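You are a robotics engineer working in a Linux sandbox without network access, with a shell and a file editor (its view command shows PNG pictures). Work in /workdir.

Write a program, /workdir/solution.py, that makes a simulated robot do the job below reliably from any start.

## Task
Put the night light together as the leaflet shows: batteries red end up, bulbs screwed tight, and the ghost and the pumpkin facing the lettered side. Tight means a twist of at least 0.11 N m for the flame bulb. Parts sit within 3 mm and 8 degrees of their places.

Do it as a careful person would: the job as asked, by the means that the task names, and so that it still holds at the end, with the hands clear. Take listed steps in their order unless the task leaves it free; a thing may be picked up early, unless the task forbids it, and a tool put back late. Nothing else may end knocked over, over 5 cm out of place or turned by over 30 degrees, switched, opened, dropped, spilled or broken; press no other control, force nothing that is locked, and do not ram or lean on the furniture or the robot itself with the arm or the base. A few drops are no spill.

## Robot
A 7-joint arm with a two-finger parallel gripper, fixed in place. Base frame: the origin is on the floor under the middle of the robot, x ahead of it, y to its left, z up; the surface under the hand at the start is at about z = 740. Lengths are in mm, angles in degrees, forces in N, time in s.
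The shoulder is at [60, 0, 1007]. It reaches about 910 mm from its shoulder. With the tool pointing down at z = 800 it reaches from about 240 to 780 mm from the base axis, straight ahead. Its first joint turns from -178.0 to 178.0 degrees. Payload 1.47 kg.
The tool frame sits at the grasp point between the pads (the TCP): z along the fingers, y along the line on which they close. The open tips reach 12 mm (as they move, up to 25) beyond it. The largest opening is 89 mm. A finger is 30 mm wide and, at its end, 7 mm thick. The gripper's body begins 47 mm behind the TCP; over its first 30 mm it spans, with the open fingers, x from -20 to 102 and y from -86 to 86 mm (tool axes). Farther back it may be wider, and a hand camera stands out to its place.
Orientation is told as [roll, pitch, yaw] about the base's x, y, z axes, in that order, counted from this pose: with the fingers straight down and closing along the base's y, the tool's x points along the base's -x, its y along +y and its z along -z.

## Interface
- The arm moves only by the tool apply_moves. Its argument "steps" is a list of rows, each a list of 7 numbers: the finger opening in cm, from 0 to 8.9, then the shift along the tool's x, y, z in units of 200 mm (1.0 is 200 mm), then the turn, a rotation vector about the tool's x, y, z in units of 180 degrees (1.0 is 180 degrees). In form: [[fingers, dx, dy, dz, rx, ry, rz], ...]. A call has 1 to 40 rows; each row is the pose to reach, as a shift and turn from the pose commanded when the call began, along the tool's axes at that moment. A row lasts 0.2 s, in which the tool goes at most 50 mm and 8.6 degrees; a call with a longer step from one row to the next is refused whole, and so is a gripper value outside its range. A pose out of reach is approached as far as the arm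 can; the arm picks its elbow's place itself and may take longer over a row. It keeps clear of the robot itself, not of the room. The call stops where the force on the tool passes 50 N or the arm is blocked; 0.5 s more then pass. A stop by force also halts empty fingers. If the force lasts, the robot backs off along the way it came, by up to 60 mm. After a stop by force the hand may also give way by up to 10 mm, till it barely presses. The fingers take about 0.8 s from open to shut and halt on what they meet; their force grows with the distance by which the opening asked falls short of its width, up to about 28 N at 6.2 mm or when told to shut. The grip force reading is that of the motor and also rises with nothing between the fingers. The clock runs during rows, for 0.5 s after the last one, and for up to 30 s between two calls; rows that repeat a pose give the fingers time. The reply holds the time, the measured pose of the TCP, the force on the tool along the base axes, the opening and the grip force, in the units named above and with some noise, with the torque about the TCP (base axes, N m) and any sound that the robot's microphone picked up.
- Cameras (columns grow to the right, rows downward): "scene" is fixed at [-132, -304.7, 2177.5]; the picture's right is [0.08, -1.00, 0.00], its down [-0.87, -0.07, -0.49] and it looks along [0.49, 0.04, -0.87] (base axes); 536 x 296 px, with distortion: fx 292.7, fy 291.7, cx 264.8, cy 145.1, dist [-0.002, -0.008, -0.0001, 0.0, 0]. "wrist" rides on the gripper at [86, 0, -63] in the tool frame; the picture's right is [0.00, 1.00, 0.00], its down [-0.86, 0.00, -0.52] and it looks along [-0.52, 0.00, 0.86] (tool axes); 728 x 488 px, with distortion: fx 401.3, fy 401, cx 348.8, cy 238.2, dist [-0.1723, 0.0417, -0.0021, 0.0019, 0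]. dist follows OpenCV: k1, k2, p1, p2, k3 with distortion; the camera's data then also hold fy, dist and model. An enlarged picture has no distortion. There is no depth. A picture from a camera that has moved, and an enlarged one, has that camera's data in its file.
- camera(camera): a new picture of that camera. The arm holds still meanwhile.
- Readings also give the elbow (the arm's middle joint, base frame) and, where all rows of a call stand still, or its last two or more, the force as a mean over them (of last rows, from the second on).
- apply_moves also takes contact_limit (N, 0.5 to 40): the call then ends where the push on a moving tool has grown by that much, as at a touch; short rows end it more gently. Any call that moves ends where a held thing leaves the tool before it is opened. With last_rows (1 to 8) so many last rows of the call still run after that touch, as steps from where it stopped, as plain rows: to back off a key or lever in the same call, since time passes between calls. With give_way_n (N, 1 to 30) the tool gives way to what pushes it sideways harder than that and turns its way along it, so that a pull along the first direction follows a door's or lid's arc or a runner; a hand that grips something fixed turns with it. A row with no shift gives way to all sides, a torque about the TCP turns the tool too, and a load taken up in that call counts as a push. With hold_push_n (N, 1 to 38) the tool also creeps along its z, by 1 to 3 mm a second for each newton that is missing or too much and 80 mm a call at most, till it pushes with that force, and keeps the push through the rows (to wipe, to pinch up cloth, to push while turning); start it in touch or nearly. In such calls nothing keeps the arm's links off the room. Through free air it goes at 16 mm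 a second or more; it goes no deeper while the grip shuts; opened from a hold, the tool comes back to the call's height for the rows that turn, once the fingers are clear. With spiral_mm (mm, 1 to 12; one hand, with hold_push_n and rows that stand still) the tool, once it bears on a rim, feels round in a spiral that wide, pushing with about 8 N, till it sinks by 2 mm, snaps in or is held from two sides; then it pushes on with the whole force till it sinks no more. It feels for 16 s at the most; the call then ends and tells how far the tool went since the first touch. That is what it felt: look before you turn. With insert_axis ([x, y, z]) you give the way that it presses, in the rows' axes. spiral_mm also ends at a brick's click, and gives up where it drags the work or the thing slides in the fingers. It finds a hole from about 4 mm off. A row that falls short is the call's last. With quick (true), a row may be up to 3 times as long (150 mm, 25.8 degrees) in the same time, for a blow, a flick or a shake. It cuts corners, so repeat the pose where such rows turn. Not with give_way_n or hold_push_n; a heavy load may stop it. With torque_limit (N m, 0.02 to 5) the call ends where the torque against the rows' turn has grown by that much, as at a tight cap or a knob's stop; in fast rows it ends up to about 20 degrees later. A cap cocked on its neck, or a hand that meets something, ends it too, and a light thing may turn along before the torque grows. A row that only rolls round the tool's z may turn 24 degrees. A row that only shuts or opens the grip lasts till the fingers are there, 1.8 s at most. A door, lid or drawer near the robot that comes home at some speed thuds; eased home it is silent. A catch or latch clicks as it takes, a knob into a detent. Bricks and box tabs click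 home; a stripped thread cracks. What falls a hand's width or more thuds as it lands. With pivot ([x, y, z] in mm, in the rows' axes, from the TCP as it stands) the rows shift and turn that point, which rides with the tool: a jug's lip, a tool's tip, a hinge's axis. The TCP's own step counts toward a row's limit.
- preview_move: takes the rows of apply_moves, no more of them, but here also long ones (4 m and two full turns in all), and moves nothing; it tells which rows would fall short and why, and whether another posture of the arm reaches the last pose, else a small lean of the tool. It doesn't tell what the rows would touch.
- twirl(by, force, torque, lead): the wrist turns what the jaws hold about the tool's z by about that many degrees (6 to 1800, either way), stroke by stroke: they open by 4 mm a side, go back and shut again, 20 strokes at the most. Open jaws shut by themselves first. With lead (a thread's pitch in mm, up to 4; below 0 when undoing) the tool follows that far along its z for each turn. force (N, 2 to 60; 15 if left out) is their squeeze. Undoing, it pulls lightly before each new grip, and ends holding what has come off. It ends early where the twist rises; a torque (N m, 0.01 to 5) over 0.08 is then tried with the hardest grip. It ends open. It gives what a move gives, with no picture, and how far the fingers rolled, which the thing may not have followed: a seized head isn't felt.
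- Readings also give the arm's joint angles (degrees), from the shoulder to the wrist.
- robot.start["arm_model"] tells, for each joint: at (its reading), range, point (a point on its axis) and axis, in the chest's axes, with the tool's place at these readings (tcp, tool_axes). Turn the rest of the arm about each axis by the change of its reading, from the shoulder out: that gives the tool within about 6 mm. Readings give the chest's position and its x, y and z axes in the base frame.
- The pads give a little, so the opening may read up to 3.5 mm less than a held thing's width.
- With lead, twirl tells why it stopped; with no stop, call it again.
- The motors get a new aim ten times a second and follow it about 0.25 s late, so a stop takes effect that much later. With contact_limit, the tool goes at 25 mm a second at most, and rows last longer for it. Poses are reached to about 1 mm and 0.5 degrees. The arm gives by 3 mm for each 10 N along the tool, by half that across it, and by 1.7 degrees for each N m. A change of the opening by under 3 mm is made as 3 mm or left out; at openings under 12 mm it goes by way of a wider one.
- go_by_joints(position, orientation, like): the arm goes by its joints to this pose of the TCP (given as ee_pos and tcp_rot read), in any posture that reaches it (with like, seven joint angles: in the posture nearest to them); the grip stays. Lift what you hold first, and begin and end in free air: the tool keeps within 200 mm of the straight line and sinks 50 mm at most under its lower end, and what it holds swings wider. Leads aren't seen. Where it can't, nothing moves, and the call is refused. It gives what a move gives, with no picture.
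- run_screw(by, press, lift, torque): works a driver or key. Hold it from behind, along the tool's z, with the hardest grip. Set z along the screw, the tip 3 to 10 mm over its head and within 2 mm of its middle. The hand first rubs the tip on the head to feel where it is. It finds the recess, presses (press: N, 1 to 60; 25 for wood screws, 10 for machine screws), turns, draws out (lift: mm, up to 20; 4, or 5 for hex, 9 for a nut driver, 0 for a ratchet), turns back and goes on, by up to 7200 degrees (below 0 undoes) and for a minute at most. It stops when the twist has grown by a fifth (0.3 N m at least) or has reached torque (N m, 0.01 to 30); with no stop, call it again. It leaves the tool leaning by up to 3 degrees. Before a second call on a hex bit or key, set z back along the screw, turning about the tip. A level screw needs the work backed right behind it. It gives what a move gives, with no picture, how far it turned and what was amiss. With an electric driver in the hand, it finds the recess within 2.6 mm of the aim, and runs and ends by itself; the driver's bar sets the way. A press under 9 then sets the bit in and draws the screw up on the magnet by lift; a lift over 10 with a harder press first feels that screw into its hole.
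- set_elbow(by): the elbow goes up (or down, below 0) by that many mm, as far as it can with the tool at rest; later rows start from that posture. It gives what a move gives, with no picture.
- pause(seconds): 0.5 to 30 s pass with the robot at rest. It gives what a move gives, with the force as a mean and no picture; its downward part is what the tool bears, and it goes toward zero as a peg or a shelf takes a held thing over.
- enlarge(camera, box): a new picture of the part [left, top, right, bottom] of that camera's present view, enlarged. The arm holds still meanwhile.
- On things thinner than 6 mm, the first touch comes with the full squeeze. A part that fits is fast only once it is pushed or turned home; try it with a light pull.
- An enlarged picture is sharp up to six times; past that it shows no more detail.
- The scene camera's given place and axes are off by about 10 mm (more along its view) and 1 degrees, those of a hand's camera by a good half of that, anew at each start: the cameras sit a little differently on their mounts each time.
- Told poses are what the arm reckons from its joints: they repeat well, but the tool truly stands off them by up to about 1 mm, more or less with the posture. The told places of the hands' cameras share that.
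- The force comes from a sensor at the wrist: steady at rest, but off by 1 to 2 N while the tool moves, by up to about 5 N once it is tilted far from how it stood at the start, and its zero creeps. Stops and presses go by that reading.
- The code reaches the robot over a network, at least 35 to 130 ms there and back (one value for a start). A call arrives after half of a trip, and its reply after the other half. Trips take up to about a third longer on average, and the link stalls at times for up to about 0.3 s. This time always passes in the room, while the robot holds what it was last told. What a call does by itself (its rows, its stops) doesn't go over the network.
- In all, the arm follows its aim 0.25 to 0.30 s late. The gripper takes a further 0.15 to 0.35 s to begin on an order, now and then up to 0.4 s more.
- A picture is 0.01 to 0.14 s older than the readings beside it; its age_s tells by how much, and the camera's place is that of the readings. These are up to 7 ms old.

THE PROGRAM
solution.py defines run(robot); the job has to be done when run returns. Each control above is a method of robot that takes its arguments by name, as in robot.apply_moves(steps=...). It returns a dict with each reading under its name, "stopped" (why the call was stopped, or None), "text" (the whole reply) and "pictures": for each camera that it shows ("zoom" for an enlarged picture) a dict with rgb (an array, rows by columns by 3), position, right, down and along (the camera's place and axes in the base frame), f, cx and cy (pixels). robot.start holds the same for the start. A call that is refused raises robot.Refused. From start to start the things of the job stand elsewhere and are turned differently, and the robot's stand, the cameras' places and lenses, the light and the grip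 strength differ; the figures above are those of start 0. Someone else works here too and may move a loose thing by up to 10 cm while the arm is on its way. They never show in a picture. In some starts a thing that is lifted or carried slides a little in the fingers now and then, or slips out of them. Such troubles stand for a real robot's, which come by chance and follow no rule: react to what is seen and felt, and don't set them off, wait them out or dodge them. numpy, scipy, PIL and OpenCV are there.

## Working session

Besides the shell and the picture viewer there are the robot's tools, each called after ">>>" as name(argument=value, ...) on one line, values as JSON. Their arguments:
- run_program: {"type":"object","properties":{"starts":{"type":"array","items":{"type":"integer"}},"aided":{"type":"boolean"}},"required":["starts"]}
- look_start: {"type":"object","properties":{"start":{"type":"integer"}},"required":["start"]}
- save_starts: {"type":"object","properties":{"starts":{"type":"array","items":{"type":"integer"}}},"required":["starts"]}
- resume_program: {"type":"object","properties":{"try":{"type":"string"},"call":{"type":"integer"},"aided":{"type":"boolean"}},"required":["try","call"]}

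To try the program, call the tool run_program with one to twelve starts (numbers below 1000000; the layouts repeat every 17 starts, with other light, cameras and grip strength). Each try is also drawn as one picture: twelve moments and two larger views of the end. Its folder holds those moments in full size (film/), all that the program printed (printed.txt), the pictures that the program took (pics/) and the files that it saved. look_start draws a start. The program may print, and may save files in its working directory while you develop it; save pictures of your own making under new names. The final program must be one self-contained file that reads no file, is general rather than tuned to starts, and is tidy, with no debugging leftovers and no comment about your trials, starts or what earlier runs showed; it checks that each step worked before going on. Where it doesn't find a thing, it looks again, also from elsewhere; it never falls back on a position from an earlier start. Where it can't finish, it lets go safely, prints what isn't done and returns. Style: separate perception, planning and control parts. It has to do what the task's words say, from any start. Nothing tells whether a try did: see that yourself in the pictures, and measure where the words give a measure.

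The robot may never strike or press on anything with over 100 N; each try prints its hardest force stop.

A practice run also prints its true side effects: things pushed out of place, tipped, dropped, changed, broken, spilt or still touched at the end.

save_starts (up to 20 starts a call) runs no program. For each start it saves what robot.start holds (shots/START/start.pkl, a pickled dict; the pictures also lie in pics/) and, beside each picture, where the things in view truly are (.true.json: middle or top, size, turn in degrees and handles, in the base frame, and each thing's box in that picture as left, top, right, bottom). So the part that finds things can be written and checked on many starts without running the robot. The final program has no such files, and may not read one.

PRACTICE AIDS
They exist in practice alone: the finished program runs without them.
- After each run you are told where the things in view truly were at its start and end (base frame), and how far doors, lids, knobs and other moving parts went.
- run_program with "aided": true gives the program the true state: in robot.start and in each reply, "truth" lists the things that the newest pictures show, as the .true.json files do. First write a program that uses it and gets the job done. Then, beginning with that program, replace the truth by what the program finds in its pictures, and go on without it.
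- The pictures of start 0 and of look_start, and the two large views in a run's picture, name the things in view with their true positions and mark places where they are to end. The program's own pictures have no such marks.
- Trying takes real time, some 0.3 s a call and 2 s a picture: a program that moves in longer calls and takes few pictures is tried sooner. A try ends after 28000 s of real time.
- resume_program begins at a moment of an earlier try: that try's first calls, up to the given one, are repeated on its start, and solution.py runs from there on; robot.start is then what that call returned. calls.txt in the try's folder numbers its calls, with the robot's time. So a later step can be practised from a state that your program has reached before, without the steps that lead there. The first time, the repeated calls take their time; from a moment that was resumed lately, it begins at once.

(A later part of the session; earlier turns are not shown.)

```bash
cd /workdir; cat src/d2_find.py
```

```text
class Skin:
    """Points on a painted surface, each of which stands for the same area."""

    def __init__(self, points, normals, paints, spacing):
        self.points, self.normals = np.array(points), np.array(normals)
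        self.layers = np.array([LAYERS.index(paint) for paint in paints])
        self.cell = spacing ** 2


def part_skin(shape):
    spacing = np.clip(shape.radius / 3, 3.5, 7.5)
    return Skin(*shape.surface(spacing), spacing)


def stand_skin():
    plate = plate_points(12.0)
    plate = plate[np.linalg.norm(plate[:, None, :2] - TUBE_TOPS[:, :2], axis=2).min(axis=1) > 18]
    tube, normals, paints = TUBE.surface(12.0)
    return Skin(np.vstack([plate] + [tube + top for top in TUBE_TOPS]),
                np.vstack([np.tile(UP, (len(plate), 1))] + [normals] * 3),
                ["dark"] * len(plate) + list(paints) * 3, 12.0)


def leaflet_skin():
    """The lower border of the sheet, and the desk before it."""
    xs = np.arange(-200.0, 201, 10)
    sheet = np.vstack([xs[:, None] * EX + up * unit(LEAFLET_TOP) for up in (4, 14, 24, 34)]
                      + [x * EX + np.arange(44, 150, 10)[:, None] * unit(LEAFLET_TOP)
                         for x in (-206, -196, 196, 206)])
    desk = grid_points(xs, [-4, -14], [0])
    normals = [unit(np.cross(EX, LEAFLET_TOP))] * len(sheet) + [UP] * len(desk)
    paints = ["print"] * len(sheet) + ["wood"] * len(desk)
    return Skin(np.vstack([sheet, desk]), normals, paints, 10)


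SKINS = {kind: part_skin(shape) for kind, shape in SHAPES.items()}


class Match(NamedTuple):
    pose: Pose
    score: float  # the area in the right paint less that in a wrong one, over all views
    area: float

    @property
    def share(self):
        return self.score / max(self.area, 1.0)


class Evidence:
    """The paints in some views, leaving out the pixels that known things cover."""

    def __init__(self, views, clouds=()):
        self.views = list(views)
        self.free = [~view.finger_mask for view in self.views]
        self.cover(clouds)

    def cover(self, clouds):
        self.free = [free & ~view.silhouette(clouds, 1.0)
                     for view, free in zip(self.views, self.free)]

    def best(self, skin, about, places, frames):
        """The best match of a skin, with its point 'about' at any place in any orientation."""
        score, area = np.zeros((2, len(frames), len(places)))
        points, middle = skin.points - about, places.mean(axis=0)
        reach = np.linalg.norm(points, axis=1).max() + np.ptp(places, axis=0).max()
        for view, free in zip(self.views, self.free):
            depth = view.camera.local(middle)[2]
            if depth < 1 or not view.framed(view.project(middle), -reach * view.f[0] / depth):
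                continue
            cell = (skin.cell * np.sum((view.eye - middle) ** 2)
                    / np.sum((view.eye - places) ** 2, axis=1))
            for i, R in enumerate(frames):
                offsets = points @ R.T
                facing = np.sum(skin.normals @ R.T * unit(view.eye - middle - offsets), axis=1)
                front = facing > 0.1
                pixels = view.project(places[:, None] + offsets[front])
                u, v = np.moveaxis(np.clip(pixels + 0.5, 0, view.size - 1).astype(int), -1, 0)
                weight = cell[:, None] * facing[front] * (free[v, u] & view.framed(pixels))
                right = view.paints[skin.layers[front], v, u] / 255
                wrong = (1 - right) * (1 - 0.7 / 255 * view.paints[-1, v, u])
                score[i] += np.sum(weight * (right - wrong), axis=1)
                area[i] += weight.sum(axis=1)
        i, j = np.unravel_index(score.argmax(), score.shape)
        return Match(Pose(places[j] - frames[i] @ about, frames[i]), score[i, j], area[i, j])

    def match(self, skin, pose):
        return self.best(skin, np.zeros(3), pose.p[None], pose.R[None])

    def search(self, skin, pose, about, reach, swivel, steps, plane=np.eye(3)):
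        """The best match, shifted along the plane's x and y and turned about its z."""
        for step, angle in steps:
            span = np.arange(-round(reach / step), round(reach / step) + 1) * step
            count = round(swivel / angle)
            turns = [turn(plane[:, 2], k * angle) for k in range(-count, count + (swivel < 180))]
            found = self.best(skin, about, pose(about) + grid_points(span, span, [0]) @ plane.T,
                              np.array(turns) @ pose.R)
            pose, reach, swivel = found.pose, step, min(swivel, angle)
        return found

    def on_desk(self, thing):
        """The share of mat and wood in a band about a thing's silhouette."""
        bands = [free & view.silhouette([thing.cloud], 9.0) & ~view.silhouette([thing.cloud], 3.0)
                 for view, free in zip(self.views, self.free)]
        desk = sum(np.sum(1 - view.paint("print")[band]) for view, band in zip(self.views, bands))
        return desk / max(np.sum(bands), 1)

    def spots(self, paint, world, z, radius, least, border=0):
        """Places on and about the mat where the views agree on a patch of this paint."""
        half = MAT_HALF + border
        xs, ys = (np.arange(-h, h, PLAN_CELL) for h in half)
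        points = world.mat(grid_points(xs, ys, [z - MAT_Z])).reshape(len(xs), len(ys), 3)
        seen, marked = np.zeros((2, len(xs), len(ys)), np.float32)
        for view, free in zip(self.views, self.free):
            pixels = view.project(points)
            visible = view.framed(pixels) * sample(np.float32(free), pixels)
            seen += visible
            marked += visible * sample(view.paint(paint), pixels)
        if paint == "wood":
            marked *= world.near_mat(points, -15)
        seen, marked = (cv2.GaussianBlur(m, (0, 0), radius / PLAN_CELL) for m in (seen, marked))
        votes = marked / (seen + 0.2)
        window = np.ones((2 * round(1.5 * radius / PLAN_CELL) + 5,) * 2)
        peaks = (votes >= cv2.dilate(votes, window)) & (votes > least)
        return points[peaks][np.argsort(-votes[peaks])][:10]


def fixtures(world):
    """Convex clouds for the stand's posts and tubes, and for the leaflet."""
    clouds = [pose(shape.cloud) for shape, pose in world.solids(without=world.things)]
    if world.leaflet is not None:
        clouds.append(world.leaflet(leaflet_points(20.0, margin=3.0)))
    return clouds


def clouds_of(things):
    return [thing.cloud for thing in things if thing.held is None]


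def find_leaflet(views, world):
    skin, evidence = leaflet_skin(), Evidence(views)
    start = Pose([*world.mat([0, MAT_HALF[1] + 60, 0])[:2], DESK_Z], world.mat.R)
    found = max((evidence.search(skin, start.shifted(u * start.R[:, 0]), np.zeros(3), 70, 15,
                                 ((14, 5), (4, 1.5), (1.5, 0.5))) for u in (-130, 0, 130)),
                key=lambda match: match.score)
    return found.pose if found.share > 0.4 else None


def stand_body(world):
    """The tubes and what sits on them, in the stand's frame."""
    return STAND_BODY + [(thing.shape, world.stand.inverse() @ thing.pose)
                         for thing in world.things if thing.tube is not None]


STAND_STEPS = ((15, 10), (5, 3), (2, 1))


def spot_stand(views, world):
    """The rough pose of the stand, by its paints alone, or None."""
    skin, evidence = stand_skin(), Evidence(views)
    spots = evidence.spots("dark", world, MAT_Z + STAND_THICKNESS, 35.0, 0.3, 130)
    found = [evidence.search(skin, Pose([*spot[:2], MAT_Z]), np.zeros(3), 75, 90, STAND_STEPS)
             for spot in spots if world.near_mat(spot, 0)]
    best = max(found, key=lambda match: match.score, default=None)
    return best.pose if best and best.share > 0.1 else None


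def lettered_way(views, stand):
    """This pose of the stand or its half turn, whichever has the bats on its -y side."""
    wings = (BATS[:, None] + grid_points(np.arange(-12, 13, 3), [-3, 0, 3], [0])).reshape(-1, 3)
    plain, evidence = Skin(wings, [UP] * len(wings), ["dark"] * len(wings), 3.0), Evidence(views)
    return min(stand, stand @ Pose(R=turn(UP, 180)), key=lambda p: evidence.match(plain, p).share)


def find_stand(views, world):
    """The pose of the stand, which may have been pushed from its known place, or None."""
    skin, load = stand_skin(), [world.load] if world.load else []
    evidence = Evidence(views, [thing.cloud for thing in load])
    found = evidence.search(skin, world.stand, np.zeros(3), 120, 50, STAND_STEPS)
    pose, share = fit_outline(views, stand_body(world), found.pose, standing(MAT_Z, 1.0),
                              [(thing.shape, thing.pose) for thing in load], (6.0, 3.0, 1.5))
    return pose if share > 0.45 else None


def standing(z, spread):
    return lambda pose: np.r_[pose.axis[:2] / 0.001, (pose.p[2] - z) / spread]


def resting(world, shape, pose):
    """A prior for a shape that lies about so, perhaps across the edge of the mat."""
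    tilt = angle_between(pose.axis, UP)
    under = world.support(pose(shape.cloud))
    under = np.r_[under, [world.support(pose(shape.cloud), slack).mean() for slack in (-3, 3)]]
    uneven, upright = np.ptp(under) > 0.1, tilt < 25 or tilt > 165
    axis = np.sign(pose.axis[2]) * UP if upright else pose.axis
    z = under.mean() + shape.rest_height(angle_between(axis, UP))
    lean, rise = (0.15, 3.0) if uneven else (0.01, 0.7) if upright else (0.1, 1.2)

    def prior(other):
        leaning = (other.axis - axis)[:2] if upright else (other.axis - axis)[2:]
        return np.r_[leaning / lean, (other(shape.middle)[2] - z) / rise]
    return prior


def rest_pose(world, shape, spot, tilt, yaw=0.0):
    R = turn(UP, yaw) @ turn(EY, tilt)
    middle = np.array([*spot[:2], world.support(spot) + shape.rest_height(tilt)])
    return Pose(middle - R @ shape.middle, R)


def hollowness(view, pose):
    """How much darker than its rim the hole in a shade's foot looks, where it would show."""
    if pose.axis @ unit(pose.p - view.eye) < 0.15 or not view.sees(pose.p[None])[0]:
        return 0.0
    hole, rim = (np.median(sample(np.float32(view.rgb[..., 0]), view.project(pose([r * CIRCLE]))))
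                 for r in (7, 14))
    return min(0.9 - hole / (rim + 1), 0.3)


def fit_loose(evidence, world, thing, thorough=True):
    """The pose of a thing on the desk, and the share of its outline that found an edge.

    If its present pose doesn't fit well, every way in which it may lie is tried.
    """
    skin, shape, views = SKINS[thing.kind], thing.shape, evidence.views

    def fitted(start):
        return fit_outline(views, thing.body, start, resting(world, shape, start),
                           world.solids(without=[thing]))

    def merit(fit):
        hollow = (thing.kind in SHADES) * np.mean([hollowness(view, fit[0]) for view in views])
        return fit[1] + evidence.match(skin, fit[0]).share + hollow + 0.05 * (fit is fits[0])

    fits = [fitted(thing.pose)]
    if thorough and (fits[0][1] < 0.75 or (thing.kind == "pumpkin" and thing.tilt > 25)):
        lies = [evidence.search(skin, rest_pose(world, shape, thing.middle, tilt, yaw),
                                shape.middle, 20, 15 * (tilt % 180 > 0), ((4, 15), (1.5, 5)))
                for tilt in KINDS[thing.kind].rests
                for yaw in range(0, 360 if tilt % 180 else 1, 30)]
        best = max(lie.score for lie in lies)
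        fits += [fitted(lie.pose) for lie in lies if lie.score > best - 0.3 * abs(best)]
    pose, share = max(fits, key=merit)
    return Pose(pose.p, swing(thing.pose.axis, pose.axis) @ thing.pose.R), share


def find_parts(views, world, border=130):
    """Adds to the world those of the missing things that these views show."""
    evidence = Evidence(views, fixtures(world) + clouds_of(world.things + world.decoys))
    guesses = []
    for name, kind in KINDS.items():
        if not world.missing(name):
            continue
        shape, slim = SHAPES[name], name == "battery"
        heights = (DESK_Z + 10, MAT_Z + 20) if slim else (MAT_Z + 0.4 * shape.height,)
        for z in heights:
            for spot in evidence.spots(kind.paint, world, z, 0.6 * shape.radius,
                                       0.06 if slim else 0.12, border):
                for tilt in kind.rests:
                    found = evidence.search(SKINS[name], rest_pose(world, shape, spot, tilt),
                                            shape.middle, 24, 180 * (tilt % 180 > 0),
                                            ((6, 30), (2, 10)))
                    usual = tilt == 0 or (name in ("bulb", "battery") and tilt < 180)
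                    guesses.append((found.score * (1.0 if usual else 0.9), name, found))
    for _, name, found in sorted(guesses, key=lambda guess: -guess[0]):
        thing = Thing(name, found.pose)
        if not world.missing(name) or not shows(evidence.match(SKINS[name], found.pose), thing):
            continue
        thing.pose, share = fit_loose(evidence, world, thing, name == "pumpkin")
        inside = min(shape.distance(pose.local(thing.cloud)).min()
                     for shape, pose in world.solids())
        if (share > (0.42 if name == "battery" else 0.55) and inside > -5
                and evidence.on_desk(thing) > 0.65
                and shows(evidence.match(SKINS[name], thing.pose), thing)):
            world.things.append(thing)
            evidence.cover(clouds_of([thing]))


def full_area(thing):
    """About the area of a thing in one view."""
    return len(SKINS[thing.kind].points) * SKINS[thing.kind].cell / 4


def shows(match, thing):
    return match.share > 0.25 and match.area > 0.35 * full_area(thing)


def vanished(views, world):
    """The loose things that these views should show and don't."""
    gone = []
    for thing in world.loose():
        others = [other for other in world.things if other is not thing]
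        match = Evidence(views, fixtures(world) + clouds_of(others)).match(SKINS[thing.kind],
                                                                           thing.pose)
        if thing.kind != "cup" and match.area > 0.5 * full_area(thing) and match.share < -0.1:
            gone.append(thing)
    return gone


def near(pose, spread, lean, frame=np.eye(3)):
    """A prior for a pose close to this one, with spreads along the axes of a frame."""
    return lambda other: np.r_[(other.p - pose.p) @ frame / spread,
                               (other.axis - pose.axis) @ frame / lean]


def relocate(view, world, thing):
    """Updates the pose of a loose thing from a near view. Returns whether it is there."""
    others = [other for other in world.things if other is not thing]
    evidence, skin = Evidence([view], fixtures(world) + clouds_of(others)), SKINS[thing.kind]
    if world.perched(thing):
        pose, share = fit_outline([view], thing.body, thing.pose, near(thing.pose, 2.0, 0.1),
                                  world.solids(without=[thing]))
    else:
        pose, share = fit_loose(evidence, world, thing)
    if thing.kind == "battery":
        flipped = pose.turned(turn(pose.R[:, 1], 180), pose(thing.shape.middle))
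        pose = max(pose, flipped, key=lambda way: evidence.match(skin, way).score)
    match = evidence.match(skin, pose)
    if share < 0.4 or (match.area > 0.2 * full_area(thing) and share + match.share < 0.6):
        return False
    if np.linalg.norm(pose.p - thing.pose.p) > 5:
        thing.face_known = thing.kind not in FACES
    thing.pose = pose
    return True


def find_in_hand(view, world, thing):
    """Updates how a thing sits between the fingers. Returns whether it is there.

    The outline of a shade tells little of its tilt, which therefore takes more to change.
    """
    tool, start, others = view.tool, view.tool @ thing.held, world.solids()
    evidence, skin = Evidence([view]), SKINS[thing.kind]
    freedom, margin = (0.04, 0.28) if thing.kind in SHADES else (1.0, 0.15)

    def fitted(pose, freedom=1.0):
        prior = near(pose, (3, 1, 3), freedom * np.array([0.1, 0.03, 0.1]), tool.R)
        return fit_outline([view], thing.body, pose, prior, others, spans=(3.0, 1.5, 0.8))

    pose, share = fitted(start, freedom)
    if share < 0.8:
        starts = [start.turned(turn(tool.R[:, 1], angle), tool.p) for angle in (0, -12, 12)]
        starts.append(evidence.search(skin, start, thing.shape.middle, 15, 32, ((3, 8), (1, 3)),
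                                      tool.R[:, [2, 0, 1]]).pose)
        rival = max(map(fitted, starts), key=lambda fit: fit[1])
        if rival[1] > share + margin:
            pose, share = rival
    if share < 0.3 or share + evidence.match(skin, pose).share < 0.7:
        return False
    thing.pose, thing.held = pose, tool.inverse() @ pose
    return True


def follow_stand(view, world):
    """Updates the pose of the stand from a near view. Returns whether it is there."""
    load = [(world.load.shape, world.load.pose)] if world.load else []
    loose = [(thing.shape, thing.pose) for thing in world.loose()]
    pose, share = fit_outline([view], stand_body(world), world.stand,
                              near(world.stand, (3, 3, 0.3), 0.001), load + loose)
    if share > 0.55:
        world.move_stand(pose)
    return share > 0.55


def find_candle(views, world, tube):
    """The top of this tube, fitted together with what sits on it."""
    top, parts = world.tube_top(tube), world.on_tube(tube)
    body = [(TUBE, Pose())] + [(thing.shape, top.inverse() @ thing.pose) for thing in parts
                               if thing.checked]
    others = [(shape, pose) for shape, pose in world.solids(without=parts)
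              if np.linalg.norm(pose.p - top.p) > 1]
    others += [(thing.shape, thing.pose) for thing in world.things
               if thing.held is not None or (thing in parts and not thing.checked)]
    return fit_outline(views, body, top, near(top, (1.5, 1.5, 1.0), 0.001), others, (2.0, 1.5, 0.8))


def painted_area(view, paint, cloud):
    """The area in square mm that this paint covers within the silhouette of a cloud."""
    pixel = np.linalg.norm(cloud.mean(axis=0) - view.eye) / view.f[0]
    return np.sum(view.paint(paint)[view.silhouette([cloud], 0.0)] > 0.8) * pixel ** 2


def find_on_tube(view, world, thing, top):
    """Updates the pose of a thing that was put on this tube's top. Returns whether it is there."""
    entering, _, let_go, seated = KINDS[thing.kind].heights
    if thing.kind == "battery":
        mouth = top(8.5 * np.vstack([CIRCLE, CIRCLE + 0.7 * UP]))
        if painted_area(view, "blue", mouth) < 8:  # seated, it shows nothing but its red end
            thing.pose = top.shifted(seated * UP)
            return painted_area(view, "red", mouth) > 4
    expected, others = seated if thing.tight else let_go, world.solids(without=[thing])
    best, best_share = None, 0.5
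    for height in np.r_[expected, np.arange(seated + 3, entering + 6, 5)]:
        start = Pose(top.p + height * UP, thing.pose.upright().R)
        pose, share = fit_outline([view], thing.body, start, near(start, (0.8, 0.8, 4), 0.05),
                                  others, spans=(3.0, 1.5, 0.8))
        if share > best_share:
            best, best_share = pose, share + 0.1 * (height == expected)
        if best_share > 0.85:
            break
    if best is not None:
        thing.pose = best
    return best is not None


FACE_ANGLES, FACE_HEIGHTS = np.arange(360.0), np.arange(4.0, 45.0)
FACE_BAND = (FACE_HEIGHTS >= 13) & (FACE_HEIGHTS < 38)


def face_marks(kind):
    """Where the face is dark, by height and by angle from its middle."""
    return np.array([[any(cv2.pointPolygonTest(np.float32(mark), (abs(wrap(angle)), height), False)
                          >= 0 for mark in FACES[kind]) for angle in FACE_ANGLES]
                     for height in FACE_HEIGHTS[FACE_BAND]], float)


FACE_MARKS = {kind: face_marks(kind) for kind in FACES}


def face_scores(views, world, thing):
    """For each turn of a shade about its axis: the marks that are seen less those that lack."""
    out = np.array([level(angle - 90) for angle in FACE_ANGLES])
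    radii = thing.shape.side_radius(FACE_HEIGHTS)
    points = thing.pose(radii[:, None, None] * out + FACE_HEIGHTS[:, None, None] * UP)
    normals = unit(out - np.gradient(radii)[:, None, None] * UP) @ thing.pose.R.T
    seen, dark = np.zeros((2,) + points.shape[:2])
    others = world.solids(without=[thing])
    for view in views:
        weight = np.clip(np.sum(normals * unit(view.eye - points), axis=2) * 5 - 1, 0, 1)
        weight[weight > 0] *= view.sees(points[weight > 0], others, margin=2.0)
        if weight[FACE_BAND].sum() > 50:
            red = sample(np.float32(view.rgb[..., 0]), view.project(points)) * (weight > 0)
            usual = np.percentile(red[FACE_BAND][weight[FACE_BAND] > 0], 65)
            unmarked = np.minimum(cv2.dilate(red, np.ones((21, 5))), usual) + 1
            seen += weight
            dark += weight * np.clip(3 - 5 * red / unmarked, 0, 1)
    dark, seen = (dark / np.maximum(seen, 1))[FACE_BAND], np.minimum(seen, 1)[FACE_BAND]
    marks = FACE_MARKS[thing.kind]
    hits, shown = (np.array([np.sum(np.roll(marks, k, axis=1) * image) for k in range(360)])
                   / marks.sum() for image in (dark, seen))
    return 2 * hits - shown


def read_face(views, world, thing):
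    """Turns a shade's pose to where its face fits these views best, or is least ruled out.

    Returns whether the face was seen well.
    """
    score = face_scores(views, world, thing)
    spin = int(score.argmax())
    rival = score[np.abs(wrap(FACE_ANGLES - spin)) > 15].max()
    well_seen = bool(score[spin] > max(0.16, rival + 0.11))
    if well_seen or not thing.face_known or score[0] < -0.3:
        if score[spin] < 0.05:
            spin = int(gaussian_filter1d(score, 25, mode="wrap").argmax())
        thing.pose, thing.face_known = thing.pose @ Pose(R=turn(UP, spin)), well_seen
        if thing.held is not None:
            thing.held = thing.held @ Pose(R=turn(UP, spin))
    return well_seen
```

```bash
cd /workdir; cat src/m_scout.py src/l_mover.py src/k_hand.py
```

```text
def surroundings(*clouds):
    """The corners of a box around these points, with a margin."""
    points = np.vstack(clouds)
    return grid_points(*np.transpose([points.min(axis=0) - 4, points.max(axis=0) + 4]))


class Scout:
    """Takes the camera about and keeps the world up to date."""

    def __init__(self, mover):
        self.mover, self.hand = mover, mover.hand
        self.planner, self.world = mover.planner, mover.world

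    def _views_from(self, tools):
        views = []
        for tool in filter(None, tools):
            if self.world.load is None:
                self.hand.asked_opening = WIDE_OPEN
            try:
                self.mover.travel(tool)
            except Setback:
                continue
            views.append(self.hand.look())
        return views

    def overviews(self, targets, height=430.0):
        return self._views_from(self.planner.overview(target, self.hand.joints, height)
                                for target in targets)

    def _sweep(self, xs=(-390, -130, 130, 390), y=0, height=430.0):
        targets = self.world.mat(grid_points(xs, [y], [0]))
        backward = self.world.mat.local(self.hand.pose.p)[0] > 0
        return self.overviews(targets[::-1] if backward else targets, height)

    def _find_mat(self):
        """Looks along what is seen of the mat, or else round about, till all of it is seen."""
        first, views = self.hand.present_view(), []
        mat = find_mat([first])[0]
        alongs, azimuths = [0, 0, -250, 250], [0, 50, -50, 100, -100]
        while azimuths:
            target = (mat(alongs.pop(0) * EX) if mat is not None and alongs
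                      else 500 * level(azimuths.pop(0)) + MAT_Z * UP)
            if not views:
                self.mover.untwist(self.planner.overview(target, self.hand.joints, 520.0)
                                   or self.hand.pose)
            views += self.overviews([target], 520.0)
            mat, whole = find_mat([first] + views)
            if whole:
                break
        if mat is None:
            raise Setback("the mat isn't found")
        self.world.mat = mat
        return views

    def _find_fixtures(self, views):
        self.world.mat = find_mat(views)[0] or self.world.mat
        self.world.leaflet = find_leaflet(views, self.world) or self.world.leaflet

    def _calibrated_views(self):
        """Pictures of the whole mat and of the stand, with the camera calibrated on them."""
        world, calibration, views = self.world, self.hand.calibration, self._find_mat()
        for height in (430.0, 480.0, 380.0):
            views += self._sweep(height=height)
            calibration.balance, calibration.mount_error = white_balance(views), Pose()
            self._find_fixtures(views)
            world.stand = spot_stand(views, world)
            if world.stand is not None:
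                near_views = self._views_from(self.planner.calibration_views(self.hand.joints))
                if calibrate(views + near_views, world) > 0.6 and len(near_views) > 2:
                    self._find_fixtures(views)
                    return views + near_views
            views = []
        raise Setback("the stand isn't found")

    def survey(self):
        """Finds the mat, the leaflet, the stand and the parts."""
        world, views = self.world, self._calibrated_views()
        world.stand = lettered_way(views, world.stand)
        find_parts(views, world)
        for thing in world.things:
            if thing.kind in FACES:
                read_face(views, world, thing)
                thing.face_known = False
        self.search()

    def recover_stand(self):
        """Finds the stand again after it was moved, looking past the fingers and their load."""
        world = self.world
        for aside in ((0, -140, 0), (-230, -50, 0), (230, -50, 0), (0, 0, 0)):
            views = self.overviews([world.stand.p + world.mat.R @ aside], 450.0)
            pose = find_stand(views, world) if views else None
            if pose is not None:
                return world.move_stand(pose)
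        world.stand_lost = True
        raise Setback("the stand isn't found")

    def _update(self, views, border):
        world = self.world
        stand = find_stand(views, world)
        if stand is not None:
            world.move_stand(stand)
        for thing in vanished(views, world):
            world.lose(thing)
        find_parts(views, world, border)

    def search(self):
        """Looks ever wider, and from ever other places, while parts are missing."""
        world = self.world

        def about_losses():
            spots = [[*(spot + side * world.mat.R[:, 0])[:2], MAT_Z]
                     for spot in world.losses[-2:] for side in (-70, 70)]
            return self.overviews(np.array(spots), 380.0)

        looks = ((about_losses, 160), (self._sweep, 160),
                 (lambda: self._sweep((-480, -260, 0, 260, 480), 190, 380.0), 280),
                 (lambda: self._sweep((-560, -320, -100, 100, 320, 560), -60, 330.0), 280))
        for look, border in looks:
            views = [] if world.complete else look()
            if views:
                self._update(views, border)
        world.losses.clear()
        if not world.complete:
            world.doubts.clear()

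    def close_view(self, target, cloud, azimuth):
        """An enlarged picture of these points, taken toward about this azimuth; or None."""
        tool = (self.planner.close_view(target, self.hand.joints, azimuth)
                or self.planner.close_view(target, self.hand.joints))
        if tool is None:
            return None
        self.mover.travel(tool)
        return self.hand.look_at(surroundings(cloud))

    def find_face(self, thing):
        """Looks at a shade from the sides where its face may be, till it is seen."""
        views = []
        for _ in range(4):
            wider = thing.middle + 1.5 * (thing.cloud - thing.middle)
            view = self.close_view(thing.middle, wider, heading(thing.pose.R[:, 1]))
            if view is None:
                return
            self.confirm(view, thing)
            views.append(view)
            if read_face(views, self.world, thing):
                return

    def find_on_stand(self, thing, sides):
        """Looks for a part on its tube, and for its face. Returns whether the part is there.

        The sides count from the lettered one; None is the place where the camera is now.
        """
        world, present = self.world, False
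        for side in sides:
            top = world.tube_top(thing.tube)
            cloud = np.vstack([thing.cloud, top(TUBE.cloud)])
            view = (self.hand.look_at(surroundings(cloud)) if side is None
                    else self.close_view(thing.middle, cloud, heading(top.R[:, 1]) + side))
            if view is None:
                continue
            seen, share = find_candle([view], world, thing.tube)
            if share < 0.4:
                if side is not None:
                    self.recover_stand()
                continue
            world.move_stand(world.stand.shifted(seen.p - top.p))
            if find_on_tube(view, world, thing, seen):
                present = True
                if thing.kind not in FACES or read_face([view], world, thing):
                    return True
        thing.face_known = thing.kind not in FACES
        return present

    def confirm(self, view, thing):
        """Updates the pose of a loose thing from a near view, or goes to find it."""
        if not relocate(view, self.world, thing):
            self.give_up(thing, "wasn't where it had been seen")

    def give_up(self, thing, reason):
        """Drops what is known of a loose thing, and searches for it anew."""
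        self.world.doubt(thing)
        self.search()
        raise Setback(f"the {thing.kind} {reason}")


class Setback(Exception):
    """A step went otherwise than planned."""


class Mover:
    """Takes the hand about the desk, and watches over what it holds."""

    SQUEEZE = 8.0

    def __init__(self, hand, planner):
        self.hand, self.planner, self.world = hand, planner, planner.world

    def go(self, *waypoints, **options):
        """Goes straight through these poses. Returns why it stopped, or None."""
        stopped = self.hand.move(*waypoints, **options)
        self._watch_load(stopped)
        return stopped

    def shift(self, by, **options):
        return self.go(self.hand.pose.shifted(by), **options)

    def _watch_load(self, stopped):
        hand, load = self.hand, self.world.load
        if load is None:
            return
        if stopped:
            hand.set_fingers(hand.asked_opening)
        load.pose = hand.pose @ load.held
        if hand.opening < hand.asked_opening + 1.5:
            self.world.lose(load)
            raise Setback(f"the {load.kind} slipped out of the fingers")

    def _fly(self, goal):
        """Goes over everything to above the goal. Returns whether the posture is as planned."""
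        hand, load = self.hand, self.world.load
        cargo = np.zeros((0, 3)) if load is None else load.held(load.shape.cloud[::5])
        way, joints = self.planner.route(hand.pose, hand.joints, goal, hand.asked_opening, cargo)
        return not self.go(*way) and np.abs(hand.joints - joints).max() < 35

    def untwist(self, goal):
        """Brings the arm into its elbow-up posture for the goal, high in free air."""
        self.go(self.planner.aloft(self.hand.pose)[0])
        self._watch_load(self.hand.go_by_joints(*self.planner.aloft(goal)))

    def travel(self, goal):
        """Goes to a pose in free air, coming down on it with care."""
        if not self._fly(goal):
            self.untwist(goal)
            self._fly(goal)
        above = self.hand.pose
        if not above.close_to(goal, 400, 10):
            raise Setback("the arm doesn't get there")
        stopped = self.go(goal, contact_limit=8) if not above.close_to(goal, 2, 1) else None
        if stopped and not self.hand.pose.close_to(goal, 4, 2):
            self.go(above)
            raise Setback("the way down is barred")

    def grip(self, grasp):
        """Goes from above to the grasp, and shuts the fingers on the thing."""
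        hand, thing, tool = self.hand, grasp.thing, grasp.tool
        tool = tool.shifted(max(0.0, 1.5 - self.planner.floor_gap(tool, grasp.width)) * UP)
        hover = tool.shifted(HOVER * approach(tool))
        self.go(hover)
        stopped = (self.go(tool.shifted(8 * approach(tool)), step=4, contact_limit=4)
                   or self.go(tool, step=1.5, contact_limit=3))
        if hand.pose.close_to(tool, 4, 3):
            if stopped:
                self.shift(1.0 * UP)
            hand.set_fingers(grasp.width - self.SQUEEZE)
            if abs(hand.opening + 0.7 - grasp.width) < 3.5:
                thing.pose = skewed(thing, grasp.skew)
                thing.held = hand.pose.inverse() @ thing.pose
                return
            hand.set_fingers(grasp.opening)
        self.go(hover, step=15)
        raise Setback(f"the fingers missed the {thing.kind}")

    def release(self):
        """Opens the fingers and draws them away."""
        self.world.load.held = None
        self.hand.set_fingers(self.hand.opening + 10)
        self.shift(HOVER * approach(self.hand.pose), step=15)


# =============================================================================
# Control
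# =============================================================================

def reported_pose(reply):
    turned = Rotation.from_euler("xyz", reply["tcp_rot"], degrees=True).as_matrix()
    return Pose(reply["ee_pos"], turned @ TOOL_DOWN)


def between(a, b, t):
    spin = Rotation.from_rotvec(t * turn_vector(a.R.T @ b.R), degrees=True).as_matrix()
    return Pose(a.p + t * (b.p - a.p), a.R @ spin)


class Hand:
    """Moves the tool and the fingers, and takes the pictures."""

    MAX_ROWS = 40

    def __init__(self, robot):
        self.robot, self.reply = robot, robot.start
        self.model = ArmModel(robot.start)
        self.asked_opening = WIDE_OPEN
        self.calibration = Calibration()
        self.first_picture = robot.start["pictures"]["wrist"]
        self.told_mount = self.pose.inverse() @ self._view(self.first_picture).told

    @property
    def pose(self):
        return reported_pose(self.reply)

    @property
    def joints(self):
        return np.array(self.reply["joint angles"], float)

    @property
    def opening(self):
        return float(self.reply["opening"])

    @property
    def force(self):
        return np.array(self.reply["ft_force"], float)

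    def send(self, poses, **options):
        """One call through these poses. Returns why it stopped, or None."""
        base = self.pose
        rows = [[self.asked_opening / 10, *(base.local(pose.p) / 200),
                 *(turn_vector(base.R.T @ pose.R) / 180)] for pose in poses]
        self.reply = self.robot.apply_moves(steps=np.array(rows).tolist(), **options)
        short = [key for key in self.reply if key.startswith("out of reach")]
        return self.reply["stopped"] or (short[0] if short else None)

    def move(self, *waypoints, step=35.0, **options):
        """Goes straight from waypoint to waypoint. Returns why it stopped, or None."""
        poses = [self.pose]
        for goal in waypoints:
            start = poses[-1]
            count = int(np.ceil(max(np.linalg.norm(goal.p - start.p) / step, 1e-6,
                                    np.linalg.norm(turn_vector(start.R.T @ goal.R)) / 7.5)))
            poses += [between(start, goal, (i + 1) / count) for i in range(count)]
        poses = poses[1:]
        while poses:
            base = self.pose.R
            count = 1
            while (count < min(len(poses), self.MAX_ROWS)
                   and np.linalg.norm(turn_vector(base.T @ poses[count].R)) < 100):
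                count += 1
            stopped = self.send(poses[:count], **options)
            if stopped:
                return stopped
            poses = poses[count:]
        return None

    def set_fingers(self, opening):
        self.asked_opening = float(np.clip(opening, 0, WIDE_OPEN))
        return self.send([self.pose] * 2)

    def go_by_joints(self, pose, joints):
        orientation = Rotation.from_matrix(pose.R @ TOOL_DOWN.T).as_euler("xyz", degrees=True)
        try:
            self.reply = self.robot.go_by_joints(position=pose.p.tolist(),
                                                 orientation=orientation.tolist(),
                                                 like=joints.tolist())
        except self.robot.Refused as refusal:
            return str(refusal)
        return self.reply["stopped"]

    def twirl(self, degrees, torque):
        """Screws what lies between the fingers. Returns whether the twist rose to the torque."""
        self.reply = self.robot.twirl(by=degrees, force=15, torque=torque,
                                      lead=float(np.sign(degrees)) * THREAD_PITCH)
        self.asked_opening = self.opening
        return "rose to the torque" in (self.reply["stopped"] or "")

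    def _view(self, picture):
        return View(picture, self.pose, self.opening, self.calibration)

    def look(self):
        return self._view(self.robot.camera(camera="wrist")["pictures"]["wrist"])

    def present_view(self):
        """The camera's geometry as it stands now, without a new picture."""
        view = self._view(self.first_picture)
        view.told = self.pose @ self.told_mount
        return view

    def look_at(self, points):
        """An enlarged picture that takes in these points."""
        view = self.present_view()
        pixels = np.clip(view.project(points), 0, view.size)
        low, high = pixels.min(axis=0), pixels.max(axis=0)
        half = view.size / 2 * np.clip(((high - low) / view.size).max(), 1 / 6, 1)
        middle = np.clip((low + high) / 2, half, view.size - half)
        box = np.r_[middle - half, middle + half].round().astype(int).tolist()
        return self._view(self.robot.enlarge(camera="wrist", box=box)["pictures"]["zoom"])
```

```bash
cd /workdir; cat src/b_models.py src/e_calib.py
```

```text
RIM = True
SHAPES = {
    "collar": Shape((11.74, 0.2, "gold", RIM), (22, 0, "gold"), (26.95, 3.7, "gold"),
                    (26.95, 4.1, "gold"), (22, 1.5, "gold"), (16.45, 1.5, "gold"),
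                    (16.45, 16.3, "gold"), (15.5, 17, "gold"), (11.74, 16.9, "gold", RIM)),
    "battery": Shape((0, 0, "white"), (6.3, 0, "white"), (6.97, 0.7, "blue", RIM),
                     (6.97, 38.4, "red", RIM), (6.97, 47.9, "white"), (6.5, 48.7, "white", RIM),
                     (2.5, 48.7, None), (2.5, 50, None), (0, 50, None)),
    "bulb": Shape((0, 20, None), (12.6, 20, None), (12.6, 0, "white", RIM),
                  (15.15, 0, "white", RIM), (15.47, 2, "white"), (15.47, 21.2, "white"),
                  (14.7, 23.8, "white"), (8.5, 23.8, "white"), (8.5, 34, "white", RIM),
                  (6.1, 34, "gold"), (7.95, 40.9, "gold"), (6.65, 48, "gold"),
                  (0.8, 59.7, "gold"), (0, 59.7, None)),
    "ghost": Shape((0, 40, None), (10, 40, None), (10, 0, "white", RIM), (22, 0, "white"),
                   (23.3, 1, "white"), (22.3, 21.2, "white"), (20.9, 39.4, "white"),
                   (17.2, 50.6, "white"), (11.25, 56.8, "white"), (5.7, 59.4, "white"),
                   (0, 60, None)),
    "pumpkin": Shape((0, 40, None), (10, 40, None), (10, 0, "orange", RIM), (18, 0, "orange"),
                     (24.7, 8.5, "orange"), (26.9, 20.4, "orange"), (25.2, 33.7, "orange"),
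                     (22.1, 39.7, "orange"), (12, 46, "orange"), (3.8, 46, "green"),
                     (2.9, 55.6, "green"), (0, 55.6, None)),
    "corn": Shape((0, 40, None), (10, 40, None), (10, 0, "gold", RIM), (22, 0, "gold"),
                  (23.5, 1.4, "gold"), (24, 16.2, "orange", RIM), (20.4, 30.6, "orange"),
                  (16, 42.7, "white", RIM), (10.7, 54.4, "white"), (4, 61.6, "white"),
                  (0, 61.6, None)),
    "cup": Shape((0, 0, None), (14, 0, "wood", RIM), (14, 16, "wood", RIM),
                 (7.7, 16, None, RIM), (7.7, 1, None), (0, 1, None)),
}


class Kind(NamedTuple):
    count: int
    paint: str  # the paint by which it is spotted
    rests: tuple  # the tilts at which it comes to rest
    width: float = 0.0  # between the pads
    band: tuple = ()  # lowest, best and highest height at which the pads hold it
    heights: tuple = ()  # of its foot over the tube's top: entering, engaged, let go, seated


KINDS = {
    "collar": Kind(3, "gold", (0, 180), 33, (3, 12, 17), (0, -20, -61.8, -61.8)),
    "battery": Kind(3, "blue", (0, 90, 180), 14, (2, 42, 48), (0, -18, -43, -43)),
    "bulb": Kind(3, "white", (0, 90, 110), 31, (2, 13, 21), (6, -3.5, -6, -12)),
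    "ghost": Kind(1, "white", (0, 94), 46, (10, 19, 28), (48, 18.5, 12.2, 12.2)),
    "pumpkin": Kind(1, "orange", (0, 90, 140), 53, (12, 19, 27), (48, 18.5, 12.2, 12.2)),
    "corn": Kind(1, "orange", (0, 105), 48, (5, 12, 19), (48, 18.5, 12.2, 12.2)),
    "cup": Kind(3, "wood", (0,)),
}

SHADES = ("ghost", "pumpkin", "corn")
THREAD_PITCH = 2.0
TIGHTENING_TORQUE = 0.2  # N m, with a good margin over the 0.11 that is asked for

# The dark marks on one half of each face, as polygons of (degrees from the middle, height).
FACES = {
    "ghost": [(19.7, 32.7) + CIRCLE[:, :2] * (9.8, 5.7), (0, 18.3) + CIRCLE[:, :2] * (11, 5.9)],
    "pumpkin": [np.array([(8, 27), (36, 27), (19.5, 37.6)]),
                np.array([(0, 22.3), (15.5, 18.9), (38.5, 22.2), (19, 9.8), (0, 12.4)])],
}

TUBE = Shape((0, -61.8, None), (11.2, -61.8, "white", RIM), (11.2, -2.0, "white"),
             (10.1, 0, "white"), (8.6, 0, None, RIM), (8.6, -46, None), (0, -46, None))
POST = Shape((0, -30, None), (14, -30, "dark"), (19.5, -20, "dark"), (16, 0, "dark"), (0, 0, None))
STAND_HALF, STAND_THICKNESS = np.array([125.0, 45.0]), 20.0
# In the stand's frame the lettered side is -y; the tubes run from left to right as seen from it.
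TUBE_TOPS = np.array([[-80, 0, 102.0], [0, 0, 127.0], [80, 0, 102.0]])
BATS = np.array([[-40, -27, STAND_THICKNESS], [40, -27, STAND_THICKNESS]])
STAND_BODY = [(TUBE, Pose(top)) for top in TUBE_TOPS]

# The leaflet's frame lies in the middle of its foot, with y away from the reader.
LEAFLET_HALF_WIDTH, LEAFLET_TOP = 210.0, np.array([0.0, 140.0, 265.0])

WIDE_OPEN = 89.0


def tip_depth(opening):
    """How far the finger tips stand beyond the TCP at this opening."""
    return np.sqrt(55.0 ** 2 - (opening / 2 - 9.0) ** 2) - 30.0


def finger_boxes(opening):
    """The fingers as boxes (low and high corner) in the tool frame."""
    tip, inner = tip_depth(opening), opening / 2
    boxes = []
    for half_width, thick, start, end in ((15, 7, 0, 45), (12, 13, 11, 45), (17, 24, 40, 60)):
        for y in ((inner, inner + thick), (-inner - thick, -inner)):
            boxes.append(((-half_width, y[0], tip - end), (half_width, y[1], tip - start)))
    return boxes


def hand_boxes(opening):
    """Fingers, links, palm, body, camera, its bar and the box behind, grown by safety margins."""
    inner, wide = max(opening / 2, 12), max(opening / 2 + 42, 62)
    links = max(tip_depth(opening) - 57, -40)
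    rest = [((-20, inner, -95), (20, wide, links)), ((-20, -wide, -95), (20, -inner, links)),
            ((-20, -wide, -95), (20, wide, -45)), ((-38, -54, -250), (38, 54, -75)),
            ((68, -16, -88), (103, 16, -46)), ((30, -10, -125), (85, 10, -62)),
            ((-70, -20, -135), (-30, 20, -77))]
    boxes = np.array(finger_boxes(opening) + rest, float)
    margins = np.array([0, 0, 0.5, 0.5, 1, 1, 1, 1, 1, 3, 2, 2, 3])[:, None]
    return boxes[:, 0] - margins, boxes[:, 1] + margins


class Thing:
    """A part, or a cup of the mat. A face looks along -y of the pose."""

    def __init__(self, kind, pose):
        self.kind, self.shape, self.pose = kind, SHAPES[kind], pose
        self.tube = None  # the tube that it was put on
        self.held = None  # its pose in the tool's frame, while the hand holds it
        self.face_known = kind not in FACES
        self.spin = 0.0  # by which a face is knowingly put on wrong, to be turned afterwards
        self.tight = kind != "bulb"
        self.checked = False  # seen to sit in its place
        self.parked = False  # put down on the mat for a better grasp
        self.failures = []  # the tool's orientations in which taking it has failed

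    @property
    def middle(self):
        return self.pose(self.shape.middle)

    @property
    def tilt(self):
        return angle_between(self.pose.axis, UP)

    @property
    def body(self):
        return [(self.shape, Pose())]

    @property
    def cloud(self):
        return self.pose(self.shape.cloud)


class World:
    """What is known of the desk."""

    def __init__(self):
        self.mat = self.stand = self.leaflet = None
        self.stand_lost = False
        self.things = []
        self.losses = []  # where things were last seen that have to be found again
        self.doubts = []  # things that a nearer look didn't bear out

    def lose(self, thing):
        self.things.remove(thing)
        self.losses.append(thing.middle)

    def doubt(self, thing):
        self.lose(thing)
        self.doubts.append(thing)

    @property
    def decoys(self):
        """What was doubted twice in the same place."""
        return [a for a, b in combinations(self.doubts, 2)
                if np.linalg.norm(a.middle - b.middle) < 15]

    @property
    def load(self):
        return next((thing for thing in self.things if thing.held is not None), None)

    def loose(self, kind=None):
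        return [thing for thing in self.things
                if thing.tube is None and thing.held is None and kind in (None, thing.kind)]

    def on_tube(self, tube, kind=None):
        return [thing for thing in self.things if thing.tube == tube and kind in (None, thing.kind)]

    def perched(self, thing):
        """Whether a thing sits well above the desk, as on a tube."""
        return (thing.cloud[:, 2] - self.support(thing.cloud)).min() > 12

    def tube_top(self, tube):
        return self.stand @ Pose(TUBE_TOPS[tube])

    def missing(self, kind):
        return KINDS[kind].count - sum(thing.kind == kind for thing in self.things)

    @property
    def complete(self):
        return not self.stand_lost and not any(self.missing(k) for k in KINDS if k != "cup")

    def move_stand(self, pose):
        """Gives the stand a new pose; what sits on it goes along."""
        for thing in self.things:
            if thing.tube is not None:
                thing.pose = pose @ self.stand.inverse() @ thing.pose
        self.stand, self.stand_lost = pose, False

    def near_mat(self, points, margin):
        return np.all(np.abs(self.mat.local(points)[..., :2]) < MAT_HALF + margin, axis=-1)

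    def support(self, points, slack=0.0):
        """The height of the desk, the mat or the stand's plate under these points."""
        if self.mat is None:
            return np.full(np.shape(points)[:-1], MAT_Z)
        height = np.where(self.near_mat(points, slack), MAT_Z, DESK_Z)
        if self.stand is not None:
            on_plate = plate_distance(self.stand.local(points)) < slack
            height = np.where(on_plate, MAT_Z + STAND_THICKNESS, height)
        return height

    def solids(self, without=()):
        solids = [(thing.shape, thing.pose) for thing in self.things
                  if thing not in without and thing.held is None]
        if self.stand is not None:
            solids += [(TUBE, self.stand @ Pose(top)) for top in TUBE_TOPS]
            solids += [(POST, self.stand @ Pose(top + TUBE.low * UP)) for top in TUBE_TOPS]
        return solids

    def obstacles(self, without=()):
        """Points on everything that stands on the desk."""
        clouds = [np.zeros((0, 3))]
        clouds += [pose(shape.cloud) for shape, pose in self.solids(without)]
        if self.stand is not None:
            clouds.append(self.stand(plate_points(4.0)))
        if self.leaflet is not None:
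            clouds.append(self.leaflet(leaflet_points(10.0, margin=2.0)))
        return np.vstack(clouds)


def plate_distance(points):
    """The level distance of points (in the stand's frame) from the rounded plate."""
    return box_distance(points[..., :2], 25 - STAND_HALF, STAND_HALF - 25) - 25


def plate_points(spacing):
    xs, ys = (np.linspace(-half, half, round(2 * half / spacing) + 1) for half in STAND_HALF)
    points = grid_points(xs, ys, [STAND_THICKNESS])
    return points[plate_distance(points) < 0.1]


def leaflet_points(spacing, margin=0.0):
    half, length = LEAFLET_HALF_WIDTH + margin, np.linalg.norm(LEAFLET_TOP) + margin
    sheet = grid_points(np.linspace(-half, half, round(2 * half / spacing) + 1),
                        np.linspace(0, length, round(length / spacing) + 1), [0])
    return sheet[:, :1] * EX + sheet[:, 1:2] * unit(LEAFLET_TOP) - margin * EY
def matched_rays(views):
    """For each pair of views, the rays (in their cameras' frames) to features seen in both."""
    sift, matcher, features = cv2.SIFT_create(900, contrastThreshold=0.015), cv2.BFMatcher(), []
    for view in views:
        keys, looks = sift.detectAndCompute(cv2.cvtColor(view.rgb, cv2.COLOR_RGB2GRAY), None)
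        if len(keys) > 20:
            rays = view.directions(np.array([key.pt for key in keys]) - 0.25)
            free = ~view.behind_fingers(view.camera(400 * rays), margin=4.0)
            features.append((view, rays[free], looks[free]))
    for i, (a, rays_a, looks_a) in enumerate(features):
        for b, rays_b, looks_b in features[:i]:
            pairs = [(m.queryIdx, m.trainIdx) for m, n in matcher.knnMatch(looks_a, looks_b, k=2)
                     if m.distance < 0.7 * n.distance]
            if len(pairs) > 10 and np.linalg.norm(a.eye - b.eye) > 20:
                yield a, b, rays_a[[m for m, _ in pairs]], rays_b[[n for _, n in pairs]]


def small_pose(x):
    return Pose(x[:3], Rotation.from_rotvec(x[3:6], degrees=True).as_matrix())


def ray_gaps(pairs, mount_error):
    """By how many pixels the matched rays pass each other."""
    gaps = [np.zeros(0)]
    for a, b, rays_a, rays_b in pairs:
        first, second = a.told @ mount_error, b.told @ mount_error
        base, rays_b = unit(second.p - first.p), rays_b @ second.R.T
        normal_a, normal_b = np.cross(base, rays_a @ first.R.T), np.cross(base, rays_b)
        gaps.append(a.f[0] * np.sum(normal_a * rays_b, axis=1)
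                    / np.sqrt(np.sum(normal_a ** 2 + normal_b ** 2, axis=1)))
    return np.concatenate(gaps)


def calibrate(views, world):
    """Finds how the camera sits on its mount, and refines the pose of the stand with it.

    The rays to matched features have to meet, and the tubes, whose height is known,
    have to fit their outlines. Returns the share of these that found an edge.
    """
    pairs, calibration, stand = list(matched_rays(views)), views[0].calibration, world.stand
    x = np.zeros(9)

    def stand_at(x):
        return Pose([*(stand.p[:2] + x[6:8]), MAT_Z], turn(UP, heading(stand.R[:, 0]) + x[8]))

    def feature_misfit(x, scale):
        gaps = ray_gaps(pairs, small_pose(x)) / scale
        softened = np.sign(gaps) * np.sqrt(np.log1p(gaps ** 2))
        return np.r_[softened * np.sqrt(15 / (len(gaps) + 15)), x / [6, 6, 6, 1, 1, 1, 20, 20, 10]]

    def apparent(x, view):
        return view.camera @ (view.told @ small_pose(x)).inverse() @ stand_at(x)

    def outline_misfit(x, targets):
        return np.concatenate([weight * np.sum((apparent(x, view)(e.points) - target) * e.across, 1)
                               for view, e, target, weight in targets])

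    x = least_squares(feature_misfit, x, args=(3.0,), x_scale="jac").x
    for span in (12.0, 7.0, 4.0, 2.0, 1.2):
        calibration.mount_error = small_pose(x)
        edges = [(view, Edges(view, STAND_BODY, stand_at(x), (), 1.3 * span)) for view in views]
        edges = [(view, e) for view, e in edges if len(e.points)]
        for spread in span * np.array([1, 0.7, 0.5, 0.35]) if edges else ():
            targets = []
            for view, e in edges:
                gaps, weight = e.match(apparent(x, view), spread)
                weight *= 100 / (len(gaps) + 100) / (0.4 ** 2 + e.pixel ** 2 + 0.1 * spread ** 2)
                targets.append((view, e, apparent(x, view)(e.points) + gaps[:, None] * e.across,
                                np.sqrt(weight)))
            x = least_squares(lambda x: np.r_[feature_misfit(x, 1.0), outline_misfit(x, targets)],
                              x, x_scale="jac", max_nfev=4).x
    calibration.mount_error, world.stand = small_pose(x), stand_at(x)
    fixed = near(world.stand, 0.1, 0.001)
    return fit_outline(views, STAND_BODY, world.stand, fixed, spans=(1.5,))[1]
```

```bash
cd /workdir; cat dev/trace.py; ls runs/028_start401; cat runs/028_start401/printed.txt; wc -l runs/028_start401/dev.log runs/028_start401/calls.txt
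```

```text
# ---- development tracing ----
import pickle, time, traceback
np.set_printoptions(suppress=True,precision=1,linewidth=200)
_L=open('dev.log','w'); _S={'n':0,'A':None,'t0':time.time(),'truth':None}; _SNAP=[]
def log(*a):
    A=_S['A']; print('%4d %5.0fs'%(_S['n'],A.hand.reply['clock'] if A else 0),*a,file=_L,flush=True)
_print=print
def print(*a,**k):
    if 'file' not in k: log('PRINT',*a)
    _print(*a,**k)
class _Robot:
    def __init__(s,r): s._r=r; s.start=r.start; s.Refused=r.Refused
    def __getattr__(s,k):
        f=getattr(s._r,k)
        def g(**kw):
            _S['n']+=1
            try: r=f(**kw)
            except s.Refused as e: _S['n']-=_S.get('uncount',0); log('REFUSED',k,str(e)[:150]); raise
            if r.get('truth'): _S['truth']=r['truth']
            st=r.get('stopped'); snd=[(a,b) for a,b in r.items() if 'sound' in a or 'heard' in a]
            if st or snd: log('  stop',k,(st or '')[:90],r.get('ft_force'),snd or '')
            return r
        return g
def _pl(x):
    if isinstance(x,Pose): return ('P',x.p,x.R)
    if isinstance(x,Thing): return ('T',{k:_pl(v) for k,v in x.__dict__.items() if k!='shape'})
    if isinstance(x,list): return [_pl(v) for v in x]
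    return x
def _state():
    A=_S['A']; return dict(n=_S['n'],world={k:_pl(v) for k,v in A.world.__dict__.items()},mount=_pl(A.hand.calibration.mount_error),balance=A.hand.calibration.balance,asked=A.hand.asked_opening,joints=A.hand.joints,tool=_pl(A.hand.pose),opening=A.hand.opening)
_view0=Hand._view
def _view(self,p):
    v=_view0(self,p)
    if _S['A'] and p is not self.first_picture: _SNAP.append(dict(_state(),pic={k:x for k,x in p.items() if k!='rgb'}))
    return v
Hand._view=_view
NAMES={'collar':'drip collar','battery':'battery','bulb':'flame bulb','ghost':'ghost shade','pumpkin':'pumpkin shade','corn':'candy corn shade'}
def _terr(t):
    T=[x for x in _S['truth'] or [] if x['name']==NAMES.get(t.kind)]
    if not T: return ''
    x=min(T,key=lambda x:np.linalg.norm(x['centre']-t.middle)); return 'err %s tilt %.0f/%.0f'%(t.middle-x['centre'],t.tilt,x['tilt'])+(' yaw %.0f'%wrap(heading(t.pose.R[:,0])-x['yaw']) if t.kind in FACES else '')
def _wrapf(name,after,before=None,cls=None):
    f=getattr(cls,name) if cls else globals()[name]
    def g(*a,**k):
        b=before(*a,**k) if before else None
        r=f(*a,**k); after(r,b,*a); return r
    setattr(cls,name,g) if cls else globals().__setitem__(name,g)
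_fo=fit_outline
def fit_outline(*a,**k):
    r=_fo(*a,**k); _S['share']=round(r[1],2); return r
def _pitch(h):
    e=h.R.T@UP; y=h.R.T@EY; return np.degrees(np.arctan2(e@np.cross(y,UP),-e[2]))
_wrapf('relocate',lambda r,b,v,w,t:log(' relocate',t.kind,r,_S['share'],t.pose.p-b.p,_terr(t)),lambda v,w,t:t.pose)
_wrapf('find_in_hand',lambda r,b,v,w,t:log(' in_hand',r,_S['share'],t.held.p-b.p,'%.1f'%angle_between(t.held.axis,b.axis)),lambda v,w,t:t.held)
_wrapf('follow_stand',lambda r,b,v,w:log(' stand',r,_S['share'],w.stand.p-b.p),lambda v,w:w.stand)
_wrapf('find_candle',lambda r,b,v,w,i:log(' candle',round(r[1],2),r[0].p-w.tube_top(i).p))
_wrapf('find_on_tube',lambda r,b,v,w,t,top:log(' on_tube',t.kind,r,_S['share'],top.local(t.pose.p),_terr(t)))
_wrapf('read_face',lambda r,b,v,w,t:log(' face',t.kind,r,'%.0f'%wrap(heading(t.pose.R[:,0])-heading(b.R[:,0])),_terr(t)),lambda v,w,t:t.pose)
_wrapf('find_stand',lambda r,b,v,w:log(' find_stand',len(v),_S.get('share'),r and (r.p,round(heading(r.R[:,0]),1))))
_wrapf('vanished',lambda r,b,v,w:r and log(' vanished',[(t.kind,t.middle) for t in r]))
_wrapf('find_parts',lambda r,b,v,w,*a:log(' parts',len(v),[(t.kind,w.mat.local(t.middle)[:2].round().tolist(),round(t.tilt)) for t in w.things if t not in b and t.kind!='cup'],'missing',[k for k in KINDS if w.missing(k)]),lambda v,w,*a:list(w.things))
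_wrapf('calibrate',lambda r,b,v,w:log(' calibrate',len(v),round(r,2),v[0].calibration.mount_error.p,turn_vector(v[0].calibration.mount_error.R),w.stand.p,w.stand.p-b.p),lambda v,w:w.stand)
_wrapf('next_grasp',lambda g,b,s,k,i:log('GRASP',k,i,g and (g.thing.kind,'fit' if g.fitting else 'PARK','cost %.1f skew %d lean %.0f pitch %.0f'%(g.cost,g.skew,angle_between(g.tool.axis,-UP),_pitch(g.held)),g.thing.middle)),cls=Planner)
_wrapf('grip',lambda r,b,s,g:log(' grip',s.hand.opening,s.hand.reply['grasp_force'],s.hand.pose.p-g.tool.p,s.hand.joints),cls=Mover)
_wrapf('untwist',lambda r,b,s,g:log(' untwist',b,s.hand.joints),lambda s,g:s.hand.joints,cls=Mover)
_wrapf('lower',lambda r,b,s,t,top:log(' lower',r,top.local(t.pose.p),s.hand.force,s.hand.joints),cls=Assembler)
_wrapf('twirl',lambda r,b,s,*a:log(' twirl',r,s.reply.get('fingers rolled'),s.pose.p-b.p),lambda s,*a:s.pose,cls=Hand)
_STATES=[]
_wrapf('attempt',lambda *a:None,lambda s,k,i:(_STATES.append(_state()),log('STEP',k,i,'real %.0f cpu %.0f'%(time.time()-_S['t0'],time.process_time()))),cls=Assembler)
_init=Assembler.__init__
def _ainit(s,r): _init(s,r); _S['A']=s
Assembler.__init__=_ainit
_run=run
def run(robot):
    try: _run(_Robot(robot))
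    except Exception: log(traceback.format_exc()); raise
    finally:
        pickle.dump(dict(snaps=_SNAP,states=_STATES,start={k:v for k,v in robot.start.items() if k!='pictures'}),open('snap.pkl','wb')); log('END real %.0f'%(time.time()-_S['t0']),'peak MB',__import__('resource').getrusage(0).ru_maxrss//1024)
calls.txt
dev.log
film
film.png
pics
printed.txt
snap.pkl
solution.py
collar, left tube: the fingers missed the collar
collar, left tube: the collar wasn't where it had been seen
bulb, left tube: the bulb isn't screwed home
The night light is put together.
  229 runs/028_start401/dev.log
  405 runs/028_start401/calls.txt
  634 total
```

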